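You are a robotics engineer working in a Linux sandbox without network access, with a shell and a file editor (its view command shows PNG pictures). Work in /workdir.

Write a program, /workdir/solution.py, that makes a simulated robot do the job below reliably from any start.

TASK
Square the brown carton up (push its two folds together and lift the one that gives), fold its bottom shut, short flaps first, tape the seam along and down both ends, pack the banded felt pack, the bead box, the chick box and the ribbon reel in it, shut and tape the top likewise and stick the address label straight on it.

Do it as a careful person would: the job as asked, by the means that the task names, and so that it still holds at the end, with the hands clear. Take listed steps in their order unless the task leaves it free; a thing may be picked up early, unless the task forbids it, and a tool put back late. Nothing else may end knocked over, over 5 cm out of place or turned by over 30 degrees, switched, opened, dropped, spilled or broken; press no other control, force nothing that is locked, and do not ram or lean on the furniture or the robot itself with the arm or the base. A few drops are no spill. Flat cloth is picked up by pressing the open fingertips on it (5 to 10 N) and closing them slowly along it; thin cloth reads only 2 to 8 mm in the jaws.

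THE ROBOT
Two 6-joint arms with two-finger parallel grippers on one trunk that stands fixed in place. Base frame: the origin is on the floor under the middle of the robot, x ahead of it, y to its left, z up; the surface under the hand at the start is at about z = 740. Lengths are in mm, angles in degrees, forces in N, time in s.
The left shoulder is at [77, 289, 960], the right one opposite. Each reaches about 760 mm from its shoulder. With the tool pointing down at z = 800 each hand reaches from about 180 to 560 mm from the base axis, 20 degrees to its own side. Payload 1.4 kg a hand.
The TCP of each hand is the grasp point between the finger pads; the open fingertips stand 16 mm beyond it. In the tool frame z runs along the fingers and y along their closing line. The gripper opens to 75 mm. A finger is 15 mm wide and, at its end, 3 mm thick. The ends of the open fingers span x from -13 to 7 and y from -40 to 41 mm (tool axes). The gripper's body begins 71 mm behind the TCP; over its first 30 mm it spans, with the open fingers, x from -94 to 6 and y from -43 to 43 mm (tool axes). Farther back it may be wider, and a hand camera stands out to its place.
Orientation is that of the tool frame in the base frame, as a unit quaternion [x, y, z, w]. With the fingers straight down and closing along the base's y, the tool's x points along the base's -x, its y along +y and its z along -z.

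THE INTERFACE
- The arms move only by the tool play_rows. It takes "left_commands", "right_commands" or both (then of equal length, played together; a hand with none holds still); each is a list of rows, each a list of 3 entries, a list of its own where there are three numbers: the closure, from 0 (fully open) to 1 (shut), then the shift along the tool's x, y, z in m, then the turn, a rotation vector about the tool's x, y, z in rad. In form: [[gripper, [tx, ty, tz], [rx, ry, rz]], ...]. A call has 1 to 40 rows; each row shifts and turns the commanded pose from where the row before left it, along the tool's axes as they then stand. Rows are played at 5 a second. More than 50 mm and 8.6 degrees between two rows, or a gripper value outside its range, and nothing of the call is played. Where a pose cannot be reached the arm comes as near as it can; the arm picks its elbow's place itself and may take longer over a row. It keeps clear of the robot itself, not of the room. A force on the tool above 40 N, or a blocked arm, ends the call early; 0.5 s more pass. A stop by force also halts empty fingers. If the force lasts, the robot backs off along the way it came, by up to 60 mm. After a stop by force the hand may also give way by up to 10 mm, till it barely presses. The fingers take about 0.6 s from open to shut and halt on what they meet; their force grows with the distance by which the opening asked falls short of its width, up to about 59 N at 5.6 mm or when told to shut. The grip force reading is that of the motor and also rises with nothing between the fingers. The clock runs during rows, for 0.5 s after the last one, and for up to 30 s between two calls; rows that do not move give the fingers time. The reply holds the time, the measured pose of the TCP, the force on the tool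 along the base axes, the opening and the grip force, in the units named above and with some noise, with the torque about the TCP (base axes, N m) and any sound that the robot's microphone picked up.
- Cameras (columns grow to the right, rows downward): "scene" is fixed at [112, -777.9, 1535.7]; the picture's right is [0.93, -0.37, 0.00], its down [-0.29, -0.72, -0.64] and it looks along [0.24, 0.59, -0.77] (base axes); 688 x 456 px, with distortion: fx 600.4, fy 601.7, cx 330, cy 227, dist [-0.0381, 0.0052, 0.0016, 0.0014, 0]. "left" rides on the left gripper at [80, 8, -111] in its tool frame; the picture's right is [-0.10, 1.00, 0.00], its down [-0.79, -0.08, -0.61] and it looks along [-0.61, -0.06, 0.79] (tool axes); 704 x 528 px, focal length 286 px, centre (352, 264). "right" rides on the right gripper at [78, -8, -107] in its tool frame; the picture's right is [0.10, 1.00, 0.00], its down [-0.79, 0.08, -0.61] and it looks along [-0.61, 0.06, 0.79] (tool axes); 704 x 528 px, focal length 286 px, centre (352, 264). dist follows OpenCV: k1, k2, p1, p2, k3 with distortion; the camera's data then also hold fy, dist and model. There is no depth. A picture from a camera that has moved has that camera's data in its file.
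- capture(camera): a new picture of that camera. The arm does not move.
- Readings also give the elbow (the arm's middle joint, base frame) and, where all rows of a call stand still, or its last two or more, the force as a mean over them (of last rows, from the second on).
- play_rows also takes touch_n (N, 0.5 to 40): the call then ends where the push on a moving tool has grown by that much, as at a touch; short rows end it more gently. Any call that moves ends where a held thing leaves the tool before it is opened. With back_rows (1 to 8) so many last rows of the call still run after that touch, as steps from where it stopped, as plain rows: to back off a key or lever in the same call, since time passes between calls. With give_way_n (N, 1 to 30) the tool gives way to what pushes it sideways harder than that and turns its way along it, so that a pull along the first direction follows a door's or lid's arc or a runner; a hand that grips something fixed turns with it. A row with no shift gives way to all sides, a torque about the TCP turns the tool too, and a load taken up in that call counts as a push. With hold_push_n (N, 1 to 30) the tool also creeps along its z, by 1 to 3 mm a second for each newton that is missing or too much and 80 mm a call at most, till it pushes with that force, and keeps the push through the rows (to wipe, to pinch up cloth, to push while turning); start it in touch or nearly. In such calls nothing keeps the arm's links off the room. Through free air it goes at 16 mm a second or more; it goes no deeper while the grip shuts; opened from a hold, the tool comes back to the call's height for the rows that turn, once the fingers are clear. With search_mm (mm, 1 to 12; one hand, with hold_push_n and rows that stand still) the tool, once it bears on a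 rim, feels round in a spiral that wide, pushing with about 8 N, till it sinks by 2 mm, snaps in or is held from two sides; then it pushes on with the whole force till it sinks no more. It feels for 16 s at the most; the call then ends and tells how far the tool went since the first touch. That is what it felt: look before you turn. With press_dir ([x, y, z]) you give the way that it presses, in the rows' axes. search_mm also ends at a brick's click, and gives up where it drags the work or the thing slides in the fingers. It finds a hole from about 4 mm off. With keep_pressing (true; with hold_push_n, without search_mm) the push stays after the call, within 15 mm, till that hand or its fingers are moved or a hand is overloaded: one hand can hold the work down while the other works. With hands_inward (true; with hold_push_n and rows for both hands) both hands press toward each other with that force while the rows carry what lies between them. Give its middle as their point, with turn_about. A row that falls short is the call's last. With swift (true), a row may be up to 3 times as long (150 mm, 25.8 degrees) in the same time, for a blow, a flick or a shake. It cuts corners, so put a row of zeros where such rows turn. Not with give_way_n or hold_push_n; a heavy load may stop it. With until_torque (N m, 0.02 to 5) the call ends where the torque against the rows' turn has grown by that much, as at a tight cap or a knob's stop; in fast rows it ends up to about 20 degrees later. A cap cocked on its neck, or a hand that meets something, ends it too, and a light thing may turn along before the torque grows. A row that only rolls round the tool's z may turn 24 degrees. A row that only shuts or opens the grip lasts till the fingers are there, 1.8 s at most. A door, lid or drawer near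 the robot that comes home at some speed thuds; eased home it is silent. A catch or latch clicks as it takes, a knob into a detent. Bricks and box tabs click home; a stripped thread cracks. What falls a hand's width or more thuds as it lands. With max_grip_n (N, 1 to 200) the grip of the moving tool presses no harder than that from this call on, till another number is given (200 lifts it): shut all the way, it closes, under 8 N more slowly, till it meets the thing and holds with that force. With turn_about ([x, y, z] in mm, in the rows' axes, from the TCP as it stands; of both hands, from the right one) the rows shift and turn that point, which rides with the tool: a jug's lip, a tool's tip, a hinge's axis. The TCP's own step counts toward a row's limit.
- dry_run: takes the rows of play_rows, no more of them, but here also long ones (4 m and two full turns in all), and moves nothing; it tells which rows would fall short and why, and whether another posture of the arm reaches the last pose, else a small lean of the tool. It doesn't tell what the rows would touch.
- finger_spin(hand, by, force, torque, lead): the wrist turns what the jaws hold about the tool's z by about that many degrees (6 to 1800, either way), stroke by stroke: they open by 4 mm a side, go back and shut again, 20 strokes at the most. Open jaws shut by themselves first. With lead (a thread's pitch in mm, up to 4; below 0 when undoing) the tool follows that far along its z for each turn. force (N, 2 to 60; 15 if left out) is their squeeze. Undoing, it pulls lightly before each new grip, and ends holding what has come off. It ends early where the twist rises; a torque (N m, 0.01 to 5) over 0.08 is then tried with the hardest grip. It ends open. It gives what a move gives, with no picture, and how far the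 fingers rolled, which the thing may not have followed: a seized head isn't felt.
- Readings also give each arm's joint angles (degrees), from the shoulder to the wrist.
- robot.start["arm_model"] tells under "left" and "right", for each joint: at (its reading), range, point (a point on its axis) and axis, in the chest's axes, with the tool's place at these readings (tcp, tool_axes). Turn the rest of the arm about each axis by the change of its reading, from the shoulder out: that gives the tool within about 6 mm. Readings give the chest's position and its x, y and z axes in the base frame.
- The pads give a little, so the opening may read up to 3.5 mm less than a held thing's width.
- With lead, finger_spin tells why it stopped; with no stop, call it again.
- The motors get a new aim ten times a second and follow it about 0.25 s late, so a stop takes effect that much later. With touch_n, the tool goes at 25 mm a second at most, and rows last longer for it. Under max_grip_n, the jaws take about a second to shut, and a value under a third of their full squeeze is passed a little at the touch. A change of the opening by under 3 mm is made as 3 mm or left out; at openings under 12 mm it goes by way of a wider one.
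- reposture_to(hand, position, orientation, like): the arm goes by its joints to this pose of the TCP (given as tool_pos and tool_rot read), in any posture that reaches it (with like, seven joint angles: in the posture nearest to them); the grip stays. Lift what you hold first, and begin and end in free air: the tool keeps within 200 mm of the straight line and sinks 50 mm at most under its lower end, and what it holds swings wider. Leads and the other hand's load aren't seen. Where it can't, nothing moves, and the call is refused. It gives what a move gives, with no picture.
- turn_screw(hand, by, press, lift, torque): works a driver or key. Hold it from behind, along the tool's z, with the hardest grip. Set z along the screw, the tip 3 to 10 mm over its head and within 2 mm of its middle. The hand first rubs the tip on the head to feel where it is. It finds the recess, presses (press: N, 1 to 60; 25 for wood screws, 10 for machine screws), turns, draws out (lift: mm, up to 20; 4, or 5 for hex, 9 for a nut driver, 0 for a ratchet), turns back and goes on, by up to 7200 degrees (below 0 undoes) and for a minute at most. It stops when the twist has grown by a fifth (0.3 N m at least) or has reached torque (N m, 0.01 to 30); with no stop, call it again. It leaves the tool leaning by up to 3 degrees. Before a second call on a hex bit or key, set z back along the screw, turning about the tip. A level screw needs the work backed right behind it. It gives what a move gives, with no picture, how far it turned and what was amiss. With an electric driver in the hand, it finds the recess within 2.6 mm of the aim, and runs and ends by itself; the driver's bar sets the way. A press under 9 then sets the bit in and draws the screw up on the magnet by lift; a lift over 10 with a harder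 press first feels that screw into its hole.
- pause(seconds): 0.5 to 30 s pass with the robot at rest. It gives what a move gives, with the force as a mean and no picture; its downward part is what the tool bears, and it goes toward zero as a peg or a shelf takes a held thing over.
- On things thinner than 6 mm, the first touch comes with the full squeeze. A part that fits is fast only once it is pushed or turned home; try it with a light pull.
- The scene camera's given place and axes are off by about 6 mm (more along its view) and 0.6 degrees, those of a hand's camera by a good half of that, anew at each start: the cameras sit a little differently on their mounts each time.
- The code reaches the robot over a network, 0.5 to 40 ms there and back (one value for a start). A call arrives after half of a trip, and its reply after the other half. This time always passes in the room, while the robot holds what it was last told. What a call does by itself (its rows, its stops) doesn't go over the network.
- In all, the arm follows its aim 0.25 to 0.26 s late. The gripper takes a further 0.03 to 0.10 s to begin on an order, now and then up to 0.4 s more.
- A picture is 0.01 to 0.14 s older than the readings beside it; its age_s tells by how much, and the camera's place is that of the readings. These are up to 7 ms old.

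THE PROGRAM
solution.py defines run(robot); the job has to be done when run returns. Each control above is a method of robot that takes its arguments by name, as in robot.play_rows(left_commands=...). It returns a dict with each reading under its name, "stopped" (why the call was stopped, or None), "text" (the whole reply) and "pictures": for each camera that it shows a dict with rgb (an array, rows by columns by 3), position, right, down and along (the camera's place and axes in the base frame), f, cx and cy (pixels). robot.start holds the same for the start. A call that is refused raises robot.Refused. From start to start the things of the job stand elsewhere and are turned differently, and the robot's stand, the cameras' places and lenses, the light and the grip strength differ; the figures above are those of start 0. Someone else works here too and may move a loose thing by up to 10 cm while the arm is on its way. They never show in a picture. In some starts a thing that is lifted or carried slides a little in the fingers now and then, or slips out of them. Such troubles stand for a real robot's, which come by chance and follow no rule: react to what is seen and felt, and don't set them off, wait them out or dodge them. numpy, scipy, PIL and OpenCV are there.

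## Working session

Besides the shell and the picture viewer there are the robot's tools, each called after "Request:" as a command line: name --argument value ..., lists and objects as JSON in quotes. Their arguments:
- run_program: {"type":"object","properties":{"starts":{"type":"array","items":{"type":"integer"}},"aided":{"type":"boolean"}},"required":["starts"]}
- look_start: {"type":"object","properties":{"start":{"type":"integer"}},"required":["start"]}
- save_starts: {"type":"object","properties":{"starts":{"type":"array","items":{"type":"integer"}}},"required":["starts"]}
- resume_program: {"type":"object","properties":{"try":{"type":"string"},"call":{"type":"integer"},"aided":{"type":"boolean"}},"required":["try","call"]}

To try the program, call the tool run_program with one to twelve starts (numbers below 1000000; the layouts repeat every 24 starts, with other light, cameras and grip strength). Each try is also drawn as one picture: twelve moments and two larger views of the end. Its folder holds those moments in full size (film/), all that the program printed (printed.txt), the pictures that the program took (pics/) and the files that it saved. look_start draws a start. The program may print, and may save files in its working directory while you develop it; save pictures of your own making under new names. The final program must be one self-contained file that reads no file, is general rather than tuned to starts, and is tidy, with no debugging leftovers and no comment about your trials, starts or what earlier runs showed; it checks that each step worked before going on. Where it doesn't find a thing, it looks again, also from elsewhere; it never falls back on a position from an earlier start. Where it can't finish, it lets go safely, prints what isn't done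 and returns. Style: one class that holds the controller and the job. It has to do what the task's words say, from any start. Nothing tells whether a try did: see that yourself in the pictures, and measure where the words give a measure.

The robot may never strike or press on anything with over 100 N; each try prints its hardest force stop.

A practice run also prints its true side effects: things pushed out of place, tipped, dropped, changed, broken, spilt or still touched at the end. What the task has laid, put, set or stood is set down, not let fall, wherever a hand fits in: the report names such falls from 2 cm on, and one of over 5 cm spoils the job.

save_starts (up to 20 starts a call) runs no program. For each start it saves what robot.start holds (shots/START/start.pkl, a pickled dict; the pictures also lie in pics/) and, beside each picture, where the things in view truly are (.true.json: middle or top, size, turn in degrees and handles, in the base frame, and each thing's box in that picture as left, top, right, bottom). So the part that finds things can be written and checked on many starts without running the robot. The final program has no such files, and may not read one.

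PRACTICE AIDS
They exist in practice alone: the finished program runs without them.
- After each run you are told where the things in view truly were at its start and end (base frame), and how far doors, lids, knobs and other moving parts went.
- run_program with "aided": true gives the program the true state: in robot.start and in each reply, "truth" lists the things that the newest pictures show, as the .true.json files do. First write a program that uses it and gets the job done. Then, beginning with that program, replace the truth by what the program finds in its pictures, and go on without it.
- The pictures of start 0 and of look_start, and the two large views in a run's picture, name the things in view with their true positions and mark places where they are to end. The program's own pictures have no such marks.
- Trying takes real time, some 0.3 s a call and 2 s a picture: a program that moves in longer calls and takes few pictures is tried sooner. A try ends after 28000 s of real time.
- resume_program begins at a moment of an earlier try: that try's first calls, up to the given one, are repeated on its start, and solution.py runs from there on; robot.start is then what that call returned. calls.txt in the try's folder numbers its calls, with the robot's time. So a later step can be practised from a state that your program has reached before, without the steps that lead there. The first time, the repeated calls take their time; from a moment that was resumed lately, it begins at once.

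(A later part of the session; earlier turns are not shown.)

```bash
cd /workdir && cut -c1-330 runs/120_start51/log.txt; grep -h '!!' runs/11[0-5]_start*/log.txt | grep -E 'stopped|reach' | sed -E 's/ *!! [0-9]+ +//; s/row [0-9]+/row/g; s/; the comm.*//; s/short by.*//' | sort | uniq -c | sort -rn | cut -c1-170
```

```text
  5   9.9 base left [-0.3 -0.2 0.3 -0.3 -0.3 -0.4] [0.1 0.3 -0.2 0.5 -0.2 -0.1] [-0.2 0.4 -0.6 0.1 -0.3 -0.4] [-0.0 -0.1 0.4 -0.5 0.1 -0.1] [0.0 -0.6 0.6 0.2 -0.2 0.1]
 10  20.2 base right [-0.3 -0.4 -0.6 -0.1 0.1 -0.1] [0.1 0.3 0.0 0.4 0.1 -0.4] [-0.1 0.2 0.4 -0.3 -0.4 -0.3] [0.2 -0.4 0.0 0.0 -0.2 -0.2] [0.2 -0.2 -0.1 -0.3 0.4 0.3]
 15  28.1 base2 left [0.1 -0.6 0.3 0.2 -0.2 0.1] [0.3 0.6 0.2 0.0 -0.3 0.2] [-0.2 1.0 -0.9 -0.1 -0.7 -0.2] [0.1 0.1 0.2 -0.7 0.3 0.2] [-0.4 -0.8 0.5 0.5 -0.2 -0.1]
 20  37.6 base2 right [0.2 0.1 -0.1 -0.2 0.4 -0.0] [0.5 -0.0 0.3 0.3 0.3 -0.1] [-0.2 0.6 -1.2 0.9 -0.1 -0.2] [0.1 -0.8 0.9 -0.5 -0.4 -0.6] [0.5 -0.4 0.2 -0.1 0.7 0.7]
 25  45.4 off left [1.0 1.5 -0.8 2.9 3.1 1.8] [0.1 3.1 -1.3 3.0 -1.3 2.3] [-0.5 2.6 -0.2 1.4 0.0 1.6] [-0.8 3.0 -0.2 1.2 -0.1 1.7] [0.8 1.7 -0.7 3.3 3.1 1.6]
 30  54.9 off right [1.0 1.3 -0.3 2.4 3.1 1.7] [0.6 2.4 -0.3 3.0 0.4 2.4] [-1.1 0.6 2.4 0.7 2.2 0.8] [-0.5 -0.6 3.0 -0.8 2.0 1.7] [1.5 1.8 -0.9 2.8 3.8 1.8]
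 31  55.6 sync left dt 0.7 [0.0 -0.0 0.1 -0.0 0.0 0.0] [1.5 1.8 -0.9 2.8 4.0 1.8] ['t: 55.6']
 32  56.4 sync right dt 0.8 [0.2 -0.0 -0.0 -0.0 0.2 0.2] [0.0 -0.0 0.0 0.0 0.0 0.0] ['t: 56.4']
 37  64.2 synced left [0.1 0.3 -0.4 0.4 0.2 0.4] [0.0 0.5 0.4 -0.0 -0.3 0.3] [-0.1 0.4 -0.7 -0.2 -0.2 0.1] [-0.0 0.6 -0.7 -0.0 0.1 -0.1] [-0.3 -0.4 0.3 0.5 -0.3 -0.0]
 42  73.6 synced right [0.4 0.3 -0.4 0.6 0.4 0.3] [0.0 -0.0 0.3 0.4 0.4 -0.3] [-0.4 -0.5 1.4 -0.7 -0.0 -0.3] [0.2 -0.5 0.6 -0.5 -0.4 -0.4] [0.3 -0.4 0.2 -0.5 0.3 0.4]
 43  74.4 sync left dt 0.8 [0.0 0.3 0.1 0.5 0.1 -0.0] [0.2 -0.4 0.2 -0.5 0.3 0.4] ['t: 74.4']
 44  75.1 sync left dt 0.7 [-0.1 0.3 0.1 0.5 -0.1 -0.1] [0.2 -0.4 0.2 -0.5 0.3 0.4] ['t: 75.1']
 45  75.8 sync left dt 0.7 [-0.1 0.3 0.1 0.5 -0.1 -0.1] [0.2 -0.4 0.2 -0.5 0.3 0.4] ['t: 75.8']
 46  76.5 sync right dt 0.7 [0.0 0.3 -0.1 0.3 0.0 -0.0] [-0.1 0.3 0.0 0.5 -0.1 -0.1] ['t: 76.5']
 47  77.3 sync right dt 0.8 [0.1 0.2 -0.1 0.1 0.2 -0.0] [-0.1 0.3 0.0 0.5 -0.1 -0.1] ['t: 77.3']
 48  78.0 sync right dt 0.7 [0.1 0.2 -0.1 0.1 0.2 -0.0] [-0.1 0.3 0.0 0.5 -0.1 -0.1] ['t: 78.0']
 53  85.9 synced2 left [-0.1 -0.2 -0.1 -0.2 -0.1 -0.0] [-0.1 0.4 0.1 0.3 -0.4 0.1] [0.1 0.5 -0.7 0.0 -0.4 0.2] [0.1 -0.1 0.4 -0.7 0.1 0.1] [-0.1 -0.2 -0.5 0.9 -0.0 -0.2]
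 58  95.3 synced2 right [-0.0 -0.1 -0.2 -0.2 -0.0 -0.1] [0.4 0.1 0.4 0.1 0.3 -0.1] [0.0 0.4 -0.3 0.2 -0.2 -0.0] [-0.1 -0.4 0.6 -0.5 -0.5 -0.2] [0.4 -0.2 0.2 -0.3 0.6 0.2]
      5 stopped in row (right hand): the held thing left the tool
      2 {'left hand out of reach, approached as far as the arm can': 'row (row: joint 6 at its end (1 is at the shoulder); 
      2 stopped in row (left hand): the held thing left the tool
      1 stopped in row (right hand): the arm was blocked (hand on something outside)
```

```bash
cd /workdir && sed -n 8,50p runs/119_start58/log.txt | cut -c1-190 | grep -v 'stops so far'; echo; grep -v 'stops so far' runs/119_start63/log.txt | cut -c1-150 | sed -n 4,40p
```

```text
 62 110.7    fit chick box 1 x1 0.92 [392 -85 248] d [0 -1 -0]
 62 110.7 stays chick box True [-0.0 0.0 0.1]
 73 134.3    fit ribbon reel 1 x1 0.87 [364 35 -6] d [-0 -1 -1]
 78 138.8    fit ribbon reel 1 x1 0.64 [364 34 -7] d [-0 -1 -1]
 78 138.8 stays ribbon reel True [-0.0 -0.0 0.0]
  !! 82 stopped in row 4 (right hand): the held thing left the tool; the commanded pose is now the measured one {}
Trouble while trying to move the ribbon reel out of the way: the ribbon reel has slipped out of the fingers.
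 88 152.9    fit ribbon reel 2 x1 -0.01 [364 35 -6] d [0 0 0]
 88 152.9    fit ribbon reel 2 x1 0.91 [245 -6 -3] d [1 -2 -3]
 91 159.5    fit carton 2 x1 0.99 [374 -271 -97] d [0 0 -0]
 94 165.0    fit carton 2 x1 0.98 [373 -273 -97] d [-0 -1 0]
 99 176.5    fit carton 2 x1 0.99 [360 -252 -91] d [10 -12 -1]
102 183.1    fit carton 2 x1 0.99 [360 -252 -91] d [-1 -0 -0]
107 193.9    fit carton 2 x1 0.99 [359 -250 -91] d [9 -10 -1]
110 200.2    fit carton 2 x1 0.99 [359 -251 -91] d [-0 -0 -0]
115 211.2    fit carton 2 x1 0.99 [358 -249 -91] d [8 -9 -1]
118 214.5    fit carton 2 x1 0.99 [358 -250 -91] d [-1 -0 0]
136 269.8    fit carton 2 x1 0.92 [351 -317 -1 2 -0 -1 0 1 -0 -1 0 -3] d [-6 -2 -1]
136 269.8    fit carton 2 x1 0.34 [319 -315 -91] d [-38 -65 1]
136 269.8    fit carton 2 x1 0.45 [461 -313 -176] d [-27 -1 4]
136 269.8    fit carton 2 x1 0.38 [306 -329 -2] d [-2 -17 8]
136 269.8    fit carton 2 x1 -0.01 [573 -546 -173] d [53 70 7]
136 269.8 BOX [348 -321 819] az87 x[-0.05 -1.00 -0.00]z[1.00 -0.05 -0.00] rw:93
          skew -87
136 269.8 == step 2 square the carton up cpu 27
139 281.4    fit carton 1 x1 0.97 [351 -317 0 2 -0 -1 0 2 -0 -1 0 -3] d [0 -0 0]
  !! 140  {'left hand out of reach, approached as far as the arm can': 'row 11 (row 11: the arm would meet the other arm; short by 7.0 mm and 0.0 degrees)'}
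Trouble while trying to stand it bottom up: an arm was stopped at its work.
147 297.6    fit carton 2 x1 0.51 [369 -330 13 7 -0 2 -0 -13 -0 -3 -2 -5] d [18 -13 13]
147 297.6    fit carton 2 x11 0.95 [395 -307 31 -2 -1 0 0 2 -1 -2 -0 -2] d [44 10 31]
147 297.6 BOX [391 -314 819] az118 x[0.48 -0.88 -0.00]z[0.88 0.48 0.00] rw:88
          skew -89
Trouble while trying to stand it bottom up: the hands find no way to the carton.
153 304.4    fit carton 2 x1 0.96 [393 -308 0 -3 -2 -0 -0 2 0 -1 -0 -4] d [-1 -1 0]
153 304.4 BOX [391 -314 819] az118 x[0.48 -0.88 -0.00]z[0.88 0.48 0.00] ftf:1 rw:88
          skew -89
Trouble while trying to stand it bottom up: the hands find no way to the carton.
159 308.8    fit carton 2 x1 0.95 [394 -307 0 -3 -3 0 -0 3 0 -1 -0 -5] d [1 1 0]
159 308.8 BOX [391 -314 819] az118 x[0.48 -0.88 -0.00]z[0.88 0.48 0.00] ftf:1 rw:88
          skew -89
Trouble while trying to stand it bottom up: the hands find no way to the carton.
165 312.5    fit carton 2 x1 0.96 [393 -307 -0 -3 -3 0 -0 2 0 -1 0 -4] d [-1 -0 -0]
165 312.5 BOX [391 -314 819] az118 x[0.48 -0.88 -0.00]z[0.88 0.48 0.00] ftf:1 rw:88

 45  79.8    fit gun 1 x1 0.75 [684 -733 4] d [-1 1 0]
 45  79.8 stays gun True [-0.0 0.1 0.0]
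 50  86.0    fit gun 1 x1 0.94 [613 -724 9] d [4 1 0]
 50  86.0 == step 1 turn the tape gun to the hand cpu 1
 52  93.6    fit chick box 1 x1 0.96 [578 -130 174] d [1 -0 -0]
 57  97.7    fit chick box 1 x1 0.87 [579 -130 174] d [1 -0 0]
 57  97.7 stays chick box True [0.0 0.0 -0.0]
 68 115.4    fit chick box 1 x1 0.96 [366 40 0] d [1 0 0]
 73 119.5    fit chick box 1 x1 0.96 [368 40 0] d [2 -0 -0]
 73 119.5 stays chick box True [-0.0 0.0 0.0]
 84 136.7    fit bead box 1 x1 0.96 [433 -50 188] d [0 -0 -0]
 89 140.8    fit bead box 1 x1 0.97 [434 -50 188] d [0 -0 -0]
 89 140.8 stays bead box True [0.0 0.0 -0.0]
 99 153.3    fit bead box 1 x1 0.96 [365 40 0] d [0 -0 0]
104 157.6    fit bead box 1 x1 0.97 [366 40 -0] d [1 0 -0]
104 157.6 stays bead box True [-0.0 -0.0 -0.1]
114 169.0    fit bead box 1 x1 0.96 [366 40 -0] d [1 0 -0]
119 173.1    fit bead box 1 x1 0.96 [368 40 -1] d [2 -0 -0]
119 173.1 stays bead box True [-0.0 -0.0 -0.1]
129 184.9    fit bead box 1 x1 0.96 [366 40 0] d [1 -0 0]
143 200.7    fit bead box 1 x1 0.96 [366 40 -0] d [1 -0 -0]
FAIL Stuck('5 attempts to move the bead box out of the way have failed') [('achieve', 2260), ('square', 1454), ('make_room', 1391), ('tidy', 1357), ('
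```

```bash
cd /workdir && ls && wc -l src/*.py
```

```text
__pycache__
br.py
c0.txt
c1.txt
cal1.py
cal2.py
cal3.py
cal4.py
core.py
dev.py
drift.py
drv_all.py
ed.py
exp.py
fake.py
fk.sh
fr.py
geo.py
kin.py
last.sh
lay.py
lg.sh
lib.py
lp.py
lq.py
maps.py
ortho.py
per.py
pics
rs.sh
runs
s_tape.py
sh.py
shots
slips.py
solution.py
sq.py
src
st
start0
sv.py
tape_stats.py
tg.py
tile.py
tj.py
tl.py
tp.py
tq.py
ts.py
tu.py
v
vw.py
x.py
x2.py
x3.py
x4.py
   203 src/10_geometry.py
   129 src/20_carton.py
    37 src/25_gun.py
    32 src/27_goods.py
   229 src/28_sight.py
   384 src/30_control.py
   275 src/35_look.py
   106 src/38_room.py
    63 src/40_square.py
   152 src/50_turn.py
    75 src/60_fold.py
   270 src/70_tape.py
   162 src/80_pack.py
    93 src/85_label.py
   104 src/90_job.py
  2314 total
```

```bash
cd /workdir && cat src/30_control.py
```

```text
class Packer:
    """The controller of both arms, and the job."""

    def __init__(self, robot):
        self.robot = robot
        self.reading = robot.start
        self.random = np.random.default_rng(0)
        self.calibration = {hand: np.zeros(15) for hand in SIDE}
        self.error = dict(self.calibration)
        self.white, self.places = {}, {}
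        self.box = self.bends = self.corner = self.work = self.gun_home = self.gun_in_hand = self.gun_sight = self.way_back = None
        self.last_seen, self.lost, self.attempt, self.cramped = (None, None), [], 0, False
        self.aim = {hand: self.angles(hand) for hand in SIDE}
        self.sag = {hand: np.zeros(6) for hand in SIDE}
        self.opening = {hand: STROKE for hand in SIDE}
        self.held = dict.fromkeys(SIDE)
        self.load = dict.fromkeys(SIDE, NO_LOAD)
        self.blocks = {"table": (vec(500, 0, TABLE - 100), np.eye(3), vec(900, 1200, 100)),
                       "beam": (vec(50, 0, 820), np.eye(3), vec(115, 495, 55)), "mast": (vec(-20, 0, 1200), np.eye(3), vec(45, 45, 340))}

    # ------------------------------------------------------------------ kinematics

    def angles(self, hand):
        """The arm's joint angles as they read now."""
        axes = Rotation.from_quat(self.reading[hand + "_tool_rot"]).as_matrix()
        fine = inverse(hand, np.array(self.reading[hand + "_tool_pos"], float), axes)
        coarse = np.delete(np.array(self.reading[hand + "_joint angles"], float), 2)
        return fine if np.abs(fine - coarse).max() < 1 else coarse

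    def pose(self, hand, q=None, point=(0, 0, 0)):
        """Where a point of the tool truly is, and the tool's axes, at these joint readings or now."""
        q = self.angles(hand) if q is None else q
        position, axes = forward(hand, q + offsets(q, self.error[hand]))[:2]
        return position + self.error[hand][6:9] + apply(axes, point), axes

    def solve(self, hand, place, axes, point=(0, 0, 0)):
        """Joint readings that bring a point of the tool to a place."""
        position = place - apply(axes, point) - self.error[hand][6:9]
        q = inverse(hand, position, np.broadcast_to(axes, position.shape + (3,)))
        return q - offsets(q - self.error[hand][:6], self.error[hand])

    def jacobian(self, hand, q, point):
        """The point's motion (m) for a radian of each joint, one joint a row."""
        position, axes, (shoulder, elbow, wrist, neck), link = forward(hand, q + offsets(q, self.error[hand]))
        place, side, across = position + apply(axes, point), SIDE[hand], link[..., 1]
        joints = ((-side * Z, vec(60, 300 * side, 0)), (across, shoulder), (across, elbow), (across, wrist),
                  (-side * link[..., 0], neck), (-side * axes[..., 2], neck))
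        return np.stack([np.cross(axis, place - origin) for axis, origin in joints], -2) / 1000

    def loaded(self, hand, q, force, point):
        """The aim at which the soft arm stands at q while the point pushes with the force."""
        return q + np.degrees(apply(self.jacobian(hand, q, point), force) / STIFFNESS)

    def push(self, hand, point):
        """The force with which a point of the tool pushes, from how far the joints have given way."""
        q = self.angles(hand)
        weight = 1 / vec(6, 6, 6, 1, 1, 1)
        torque = STIFFNESS * np.radians(self.aim[hand] - self.sag[hand] - q)
        return np.linalg.lstsq(weight[:, None] * self.jacobian(hand, q, point), weight * torque, rcond=None)[0]

    # ------------------------------------------------------------------ planning

    def balls(self, hand, q, opening=None):
        """Centres and radii of the balls that fill the hand, its load and the arm."""
        position, axes, (shoulder, elbow, wrist, neck), link = forward(hand, q + offsets(q, self.error[hand]))
        local = np.vstack([hand_balls(self.opening[hand] if opening is None else opening), self.load[hand]])
        arm = [neck + link @ vec(-63, 0, 0), neck + link @ vec(-55, 0, -45), wrist]
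        arm += [wrist + (elbow - wrist) * share for share in (0.2, 0.4, 0.6, 0.8, 1)]
        arm += [elbow + (shoulder - elbow) * share for share in (0.25, 0.5)]
        centres = np.concatenate([position[..., None, :] + local[:, :3] @ np.swapaxes(axes, -1, -2),
                                  np.stack(arm, -2)], -2)
        return centres + self.error[hand][6:9], np.r_[local[:, 3], 36, 32, 42, [38] * 5, 40, 40]

    def clearance(self, hand, q, blocks, opening=None, touching=False):
        """The least gap to the blocks and to the robot; if the fingertips touch, the load may, and less counts as much near them.

        The robot keeps its hands off its beam as if they were open.
        """
        centres, radii = self.balls(hand, q, opening)
        gaps = block_gaps(centres, blocks) - radii
        if touching:
            behind = 16 - hand_balls(0)[:, 2]
            fingers = gaps[..., :len(behind)]
            fingers[...] = np.where(behind < 5, 25, fingers * np.maximum(50 / behind, 1))
            gaps[..., len(behind):-10] = 25
        elbow, middle = centres[..., -3:-2, :], centres[..., -1:, :]
        upper_arm = elbow + (middle - elbow) * vec(0.8, 1.2, 1.6, 2, 2)[:, None] - times((0, 0, 0, 0, 55), Z)
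        tips = self.pose(hand, q[..., None, :], OPEN_TIPS)[0]
        return np.min([gaps.min(-1), block_gaps(tips, [self.blocks["beam"]]).min(-1) - 5,
                       ball_gaps((centres[..., :-8, :], radii[:-8]), (upper_arm, np.full(5, 55)))], 0)

    def arms_gap(self, hand, q, other_q, opening=None, other_opening=None):
        return ball_gaps(self.balls(hand, q, opening), self.balls(OTHER[hand], other_q, other_opening))

    def surroundings(self, *without):
        return [block for name, block in self.blocks.items() if not name.startswith(without)]

    def within_reach(self, *without):
        """The surroundings for a hand that has to go as far out as it can; what stands at the back leans away from it."""
        centre, axes, half = self.blocks["back"]
        return self.surroundings("back", *without) + [(centre + 70 * X, axes, half)]

    def forget(self, *names):
        self.blocks = {name: block for name, block in self.blocks.items() if not name.startswith(names)}

    def plan(self, hand, knots, point, opening, beside=None, rigid=False, touching=False):
        """The best way through knots, each of which offers many poses for a point of the tool.

        A knot is a dict of place, axes, blocks and, if need be, force and dislike. A rigid way takes the same one
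        of the poses at every knot. The other arm stands at beside, or goes through it knot by knot.
        """
        found = []
        for knot in knots:
            q = self.solve(hand, knot["place"], knot["axes"], point).reshape(-1, 6)
            room = np.minimum(margin(q), margin(self.loaded(hand, q, knot.get("force", 0 * Z), point)))
            found.append((q, np.where(room > 1.5, np.maximum(14 - room, 0) ** 2 / 25 + knot.get("dislike", 0), np.inf)))
        able = np.isfinite(sum(cost for _, cost in found)) if rigid else True
        total, trail = None, []
        for number, (knot, (q, cost)) in enumerate(zip(knots, found)):
            index = np.flatnonzero(able & np.isfinite(cost))
            gap = self.clearance(hand, q[index], knot["blocks"], opening, touching)
            index, cost = index[gap > 0], (cost[index] + np.maximum(22 - gap, 0) ** 3 / 700)[gap > 0]
            if beside is not None:
                other = beside["q"][number] if isinstance(beside, dict) else beside
                gap = self.arms_gap(hand, q[index], other, opening, beside["opening"] if isinstance(beside, dict) else None)
                index, cost = index[gap > ARMS_APART], (cost + np.maximum(55 - gap, 0) ** 2 / 150)[gap > ARMS_APART]
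            if not len(index):
                return None
            before = np.zeros(len(index), int)
            if total is not None:
                last, last_q = trail[-1][:2]
                a, b = q[index], last_q
                step = ((a * a).sum(1)[:, None] + (b * b).sum(1) - 2 * a @ b.T) / 300
                step = np.where(index[:, None] == last, step, np.inf if rigid else step + step ** 2 / 8 + 0.3) + total
                before, cost = step.argmin(1), cost + step.min(1)
            total = cost
            trail.append((index, q[index], before))
            if rigid:
                able = np.isin(np.arange(len(q)), index)
        choice, indices, way = total.argmin(), [], []
        for index, q, before in trail[::-1]:
            indices, way, choice = [index[choice]] + indices, [q[choice]] + way, before[choice]
        force = np.array([knot.get("force", 0 * Z) for knot in knots])
        return dict(q=np.array(way), aims=self.loaded(hand, np.array(way), force, point), index=indices[0],
                    cost=total.min(), opening=opening)

    def plan_one(self, hand, what, knots, point, opening, **manner):
        way = self.plan(hand, knots, point, opening, self.angles(OTHER[hand]), **manner)
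        if way is None:
            raise NoWay(f"the {hand} hand finds no way to {what}")
        return way

    def plan_both(self, what, tasks):
        """Ways for both hands that keep clear of each other; a task holds the arguments of plan."""
        pairs = []
        for hand in SIDE:
            first = self.plan(hand, **tasks[hand])
            second = first and self.plan(OTHER[hand], beside=first, **tasks[OTHER[hand]])
            if second:
                pairs.append({hand: first, OTHER[hand]: second})
        if not pairs:
            raise NoWay(f"the hands find no way to {what}")
        return min(pairs, key=lambda pair: sum(way["cost"] for way in pair.values()))

    def route(self, hand, goal, other_q, blocks, opening):
        """Knots of a way through free air from where the arm is to the goal, or None."""

        def gaps(q):
            return np.minimum(self.clearance(hand, q, blocks, opening), self.arms_gap(hand, q, other_q, opening) - ARMS_APART + 15)

        def way_out(q):
            position, axes = self.pose(hand, q)
            ends = self.solve(hand, position + 55 * np.vstack([-axes[:, 2], Z, unit(self.random.normal(size=(60, 3)))]), axes)
            room = np.minimum(gaps(q + (ends - q) * vec(0.15, 0.3, 0.5, 1)[:, None, None]), 40).sum(0)
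            return ends[np.argmax(np.where(margin(ends) > min(3, margin(q)), room, -np.inf))] if gaps(q) < 28 else q

        def rate(vias):
            knots = np.concatenate([np.broadcast_to(first, (len(vias), 1, 6)), vias, np.broadcast_to(last, (len(vias), 1, 6))], 1)
            legs = np.diff(knots, axis=1)
            gap = gaps(knots[:, :-1, None] + legs[:, :, None] * np.linspace(0, 1, 10, endpoint=False)[:, None])
            length = np.linalg.norm(legs * vec(2, 2, 1.5, 1, 1, 0.7), axis=-1)
            crowding = (np.maximum(35 - gap, 0) ** 2).mean(2) * (length + 3) / 150
            return (length + crowding).sum(1) + 30 * np.maximum(least + 8 - gap.min((1, 2)), 0)

        start = self.angles(hand)
        if gaps(blend([start, goal], np.linspace(0, 1, 60))).min() > min(28, gaps(np.array([start, goal])).min() - 1):
            return np.array([goal])
        first, last = way_out(start), way_out(goal)
        least = min(10, gaps(np.array([first, last])).min() - 8)
        for attempt in range(6):
            vias = blend([first, last], vec(0.25, 0.5, 0.75))
            for spread in (22 + 8 * attempt, 20, 14, 14, 9, 9, 6, 6, 4):
                noise = self.random.normal(size=(32, 3, 6)) * 0.6 + self.random.normal(size=(32, 1, 6)) * 0.8
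                noise *= self.random.random((32, 3, 1)) * (self.random.random((32, 1, 6)) < 0.7)
                trials = np.clip(np.vstack([[vias], vias + spread * noise]), LOWEST + 5, HIGHEST - 5)
                vias = trials[rate(trials).argmin()]
            knots = np.vstack([first, vias, last])
            if gaps(blend(knots, np.linspace(0, 4, 150))).min() > least:
                return np.vstack([knots, goal])
        return None

    # ------------------------------------------------------------------ moving

    def call(self, name, **arguments):
        reply = getattr(self.robot, name)(**arguments)
        self.reading = {**self.reading, "heard": None, **reply}
        return reply

    def play(self, ways, openings=None, mm=10.0, deg=3.0, **manner):
        """Take the arms' aims through knots, knot by knot together; tells whether they got through."""
        for hand in ways:
            self.opening[hand] = (openings or {}).get(hand, self.opening[hand])
        knots = {hand: np.vstack([self.aim[hand], way]) for hand, way in ways.items()}
        count = max(len(way) for way in knots.values()) - 1
        fine = np.linspace(0, count, 24 * count + 1)
        effort = np.full(len(fine) - 1, 1e-4)
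        for hand, way in knots.items():
            q = blend(way, fine * (len(way) - 1) / count)
            position, axes = forward(hand, q)[:2]
            effort = np.max([effort, np.linalg.norm(np.diff(position, axis=0), axis=1) / mm,
                             angle_between(axes[1:], axes[:-1]) / deg, np.abs(np.diff(q, axis=0)).max(1) / 10], 0)
        effort = np.r_[0, np.cumsum(effort)]
        steps = np.interp(np.linspace(0, effort[-1], int(np.ceil(effort[-1])) + 1), effort, fine)
        first = 0
        while first < len(steps) - 1:
            commands, ends = {}, {}
            for hand, way in knots.items():
                q = np.vstack([self.aim[hand], blend(way, steps[first + 1:first + 41] * (len(way) - 1) / count)])
                commands[hand + "_commands"], ends[hand] = self.rows(hand, q), q[-1]
            reading = self.call("play_rows", **commands, **manner)
            if not reading["stopped"] and not any("out of reach" in key for key in reading):
                self.aim.update(ends)
                first += 40
                continue
            self.aim.update({hand: self.angles(hand) for hand in ways})
            slip = re.search(r"row (\d+) \((\w+) hand\): the held thing left", reading["stopped"] or "")
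            if not slip or self.held.get(slip.group(2)):
                if slip:
                    name = self.lose(slip.group(2))
                    self.lost += [name] * (name in self.places)
                    raise Trouble(f"the {name} has slipped out of the fingers")
                return False
            first += int(slip.group(1)) - 1
        return True

    def rows(self, hand, q):
        """Rows of play_rows that lead through these joint angles."""
        position, axes = forward(hand, q)[:2]
        back = np.swapaxes(axes[:-1], 1, 2)
        shifts = apply(back, np.diff(position, axis=0)) / 1000
        turns = Rotation.from_matrix(back @ axes[1:]).as_rotvec()
        closure = float(1 - self.opening[hand] / STROKE)
        return [[closure, s.tolist(), t.tolist()] for s, t in zip(shifts, turns)]

    def hold(self, hand, name, grip=None, load=NO_LOAD):
        """Note what a hand has taken; the grip is the thing's pose in the tool's frame, the load its balls."""
        self.held[hand], self.load[hand] = (name, grip), load
        self.forget(name)

    def lose(self, hand):
        """Note that a hand is empty again and tell what it held, which counts as being where it was till it has been seen."""
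        name, _ = self.held[hand] or (None, None)
        self.held[hand], self.load[hand] = None, NO_LOAD
        if name in self.places:
            self.note(name, self.places[name])
        return name

    def let_go(self, hand, opening):
        self.lose(hand)
        self.jaws(hand, opening, max_grip_n=200)

    def jaws(self, hand, opening, **manner):
        """Open or shut the jaws and tell how wide they stand."""
        self.opening[hand] = opening
        row = [float(1 - opening / STROKE), [0, 0, 0], [0, 0, 0]]
        return self.call("play_rows", **{hand + "_commands": [row] * 2}, **manner)[hand + "_grip_width"]

    def travel(self, goals, openings=None, blocks=None, mm=40.0, deg=7.5):
        """Take one arm or both through free air to new joint angles."""
        blocks = blocks or self.surroundings()
        openings = {hand: (openings or {}).get(hand, self.opening[hand]) for hand in goals}
        widest = {hand: max(openings[hand], self.opening[hand]) for hand in goals}
        for order in (list(goals), list(goals)[::-1])[:len(goals)]:
            places, ways = {hand: self.angles(hand) for hand in SIDE}, {}
            for hand in order:
                ways[hand] = self.route(hand, goals[hand], places[OTHER[hand]], blocks, widest[hand])
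                places[hand] = goals[hand]
            if all(way is not None for way in ways.values()):
                break
        else:
            raise NoWay("there is no free way for the arms")
        moves = [{hand: way} for hand, way in ways.items()]
        if len(ways) == 2:
            both = [blend(np.vstack([self.aim[hand], ways[hand]]), np.linspace(0, len(ways[hand]), 40)) for hand in SIDE]
            if self.arms_gap("left", *both, widest["left"], widest["right"]).min() > ARMS_APART:
                moves = [ways]
        for move in moves:
            if not self.play(move, openings, mm, deg):
                raise Trouble("an arm was stopped on its way")

    def lift_off(self, hand, shift):
        position, axes = self.pose(hand)
        self.play({hand: self.solve(hand, position + np.array([10 * Z, shift]), axes) + self.sag[hand]}, mm=15)

    def draw_back(self, hand):
        """Ease an arm and take it out of what it was at: back along its fingers, then up."""
        position, axes = self.pose(hand)
        way = self.solve(hand, position + np.vstack([0 * Z, 25 * (Z - axes[:, 2]) + times(range(0, 200, 25), Z)]), axes)
        clear = self.clearance(hand, way, self.surroundings()) > 25
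        last = np.argmax(np.r_[clear[:-1] | (margin(way[1:]) < 2), True])
        self.play({hand: np.clip(way[:last + 1] + self.sag[hand], LOWEST + 0.3, HIGHEST - 0.3)}, mm=15)

    def park(self, *hands):
        goals = {hand: PARKED for hand in hands if np.abs(self.aim[hand] - PARKED).max() > 2}
        if goals:
            self.travel(goals)

    def arrive(self, ways, blocks=None):
        """Travel to the first knots of planned ways and learn how far the arms sag there."""
        self.travel({hand: way["q"][0] + self.sag[hand] for hand, way in ways.items()},
                    {hand: way["opening"] for hand, way in ways.items()}, blocks)
        for hand in ways:
            self.sag[hand] += 0.7 * (self.aim[hand] - self.angles(hand) - self.sag[hand])

    def best_hand(self, planner):
        """The cheaper of the two hands' ways."""
        ways = {hand: planner(hand) for hand in SIDE}
        hand = min(SIDE, key=lambda hand: ways[hand]["cost"] if ways[hand] else np.inf)
        return {hand: ways[hand]}

    def begin(self, name, planner):
        ways = planner()
        if not all(ways.values()):
            raise NoWay(f"the hands find no way to the {name}")
        self.park(*[hand for hand in SIDE if hand not in ways and not self.held[hand]])
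        self.arrive(ways)
        return ways

    def approach(self, name, planner):
        """Go to the start of ways to a thing and look at it from there; tells the ways for where it is then."""
        ways = self.begin(name, planner)
        for _ in range(4):
            before = self.corners(name)
            if not self.glance(name, ways):
                if "carton" in name:
                    raise Trouble("the carton isn't where it was")
                self.locate(name)
            elif name == "carton":
                return ways
            ways = self.begin(name, planner)
            if np.linalg.norm(self.corners(name) - before, axis=1).max() < 15:
                return ways
        raise Trouble(f"the {name} doesn't stay put")

    def settle(self, hand, q, mm=12.0, deg=4.0):
        """Go to joint angles and make up once for how far the arm falls short of them."""
        for _ in range(2):
            self.play({hand: [q + self.sag[hand]]}, mm=mm, deg=deg)
            self.sag[hand] = self.sag[hand] + 0.8 * (q - self.angles(hand))

    def follow(self, ways, knots, mm=8.0, deg=3.0, trim=None, opening=None):
        """Go through some knots of planned ways, with their forces."""
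        aims = {hand: np.clip(way["aims"][list(knots)] + self.sag[hand] + (trim or {}).get(hand, 0), LOWEST + 0.3, HIGHEST - 0.3)
                for hand, way in ways.items()}
        if not self.play(aims, None if opening is None else dict.fromkeys(ways, opening), mm, deg):
            raise Trouble("an arm was stopped at its work")

    def track(self, ways, knots, trim=None, gain=0.8, most=14.0, within=np.inf, **manner):
        """Follow planned ways knot by knot, making up for forces that differ from the planned ones.

        A knot is tried up to three times, till the fingertips have come within some distance of it.
        """
        trim = trim or {hand: np.zeros(6) for hand in ways}
        for number in knots:
            for _ in range(3):
                self.follow(ways, [number], trim=trim, **manner)
                for hand, way in ways.items():
                    if np.linalg.norm(self.push(hand, TIP)) < most:
                        trim[hand] = trim[hand] + gain * (way["q"][number] - self.angles(hand))
                if all(np.linalg.norm(self.pose(hand, point=TIP)[0] - self.pose(hand, way["q"][number], TIP)[0]) < within
                       for hand, way in ways.items()):
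                    break
        return trim
```

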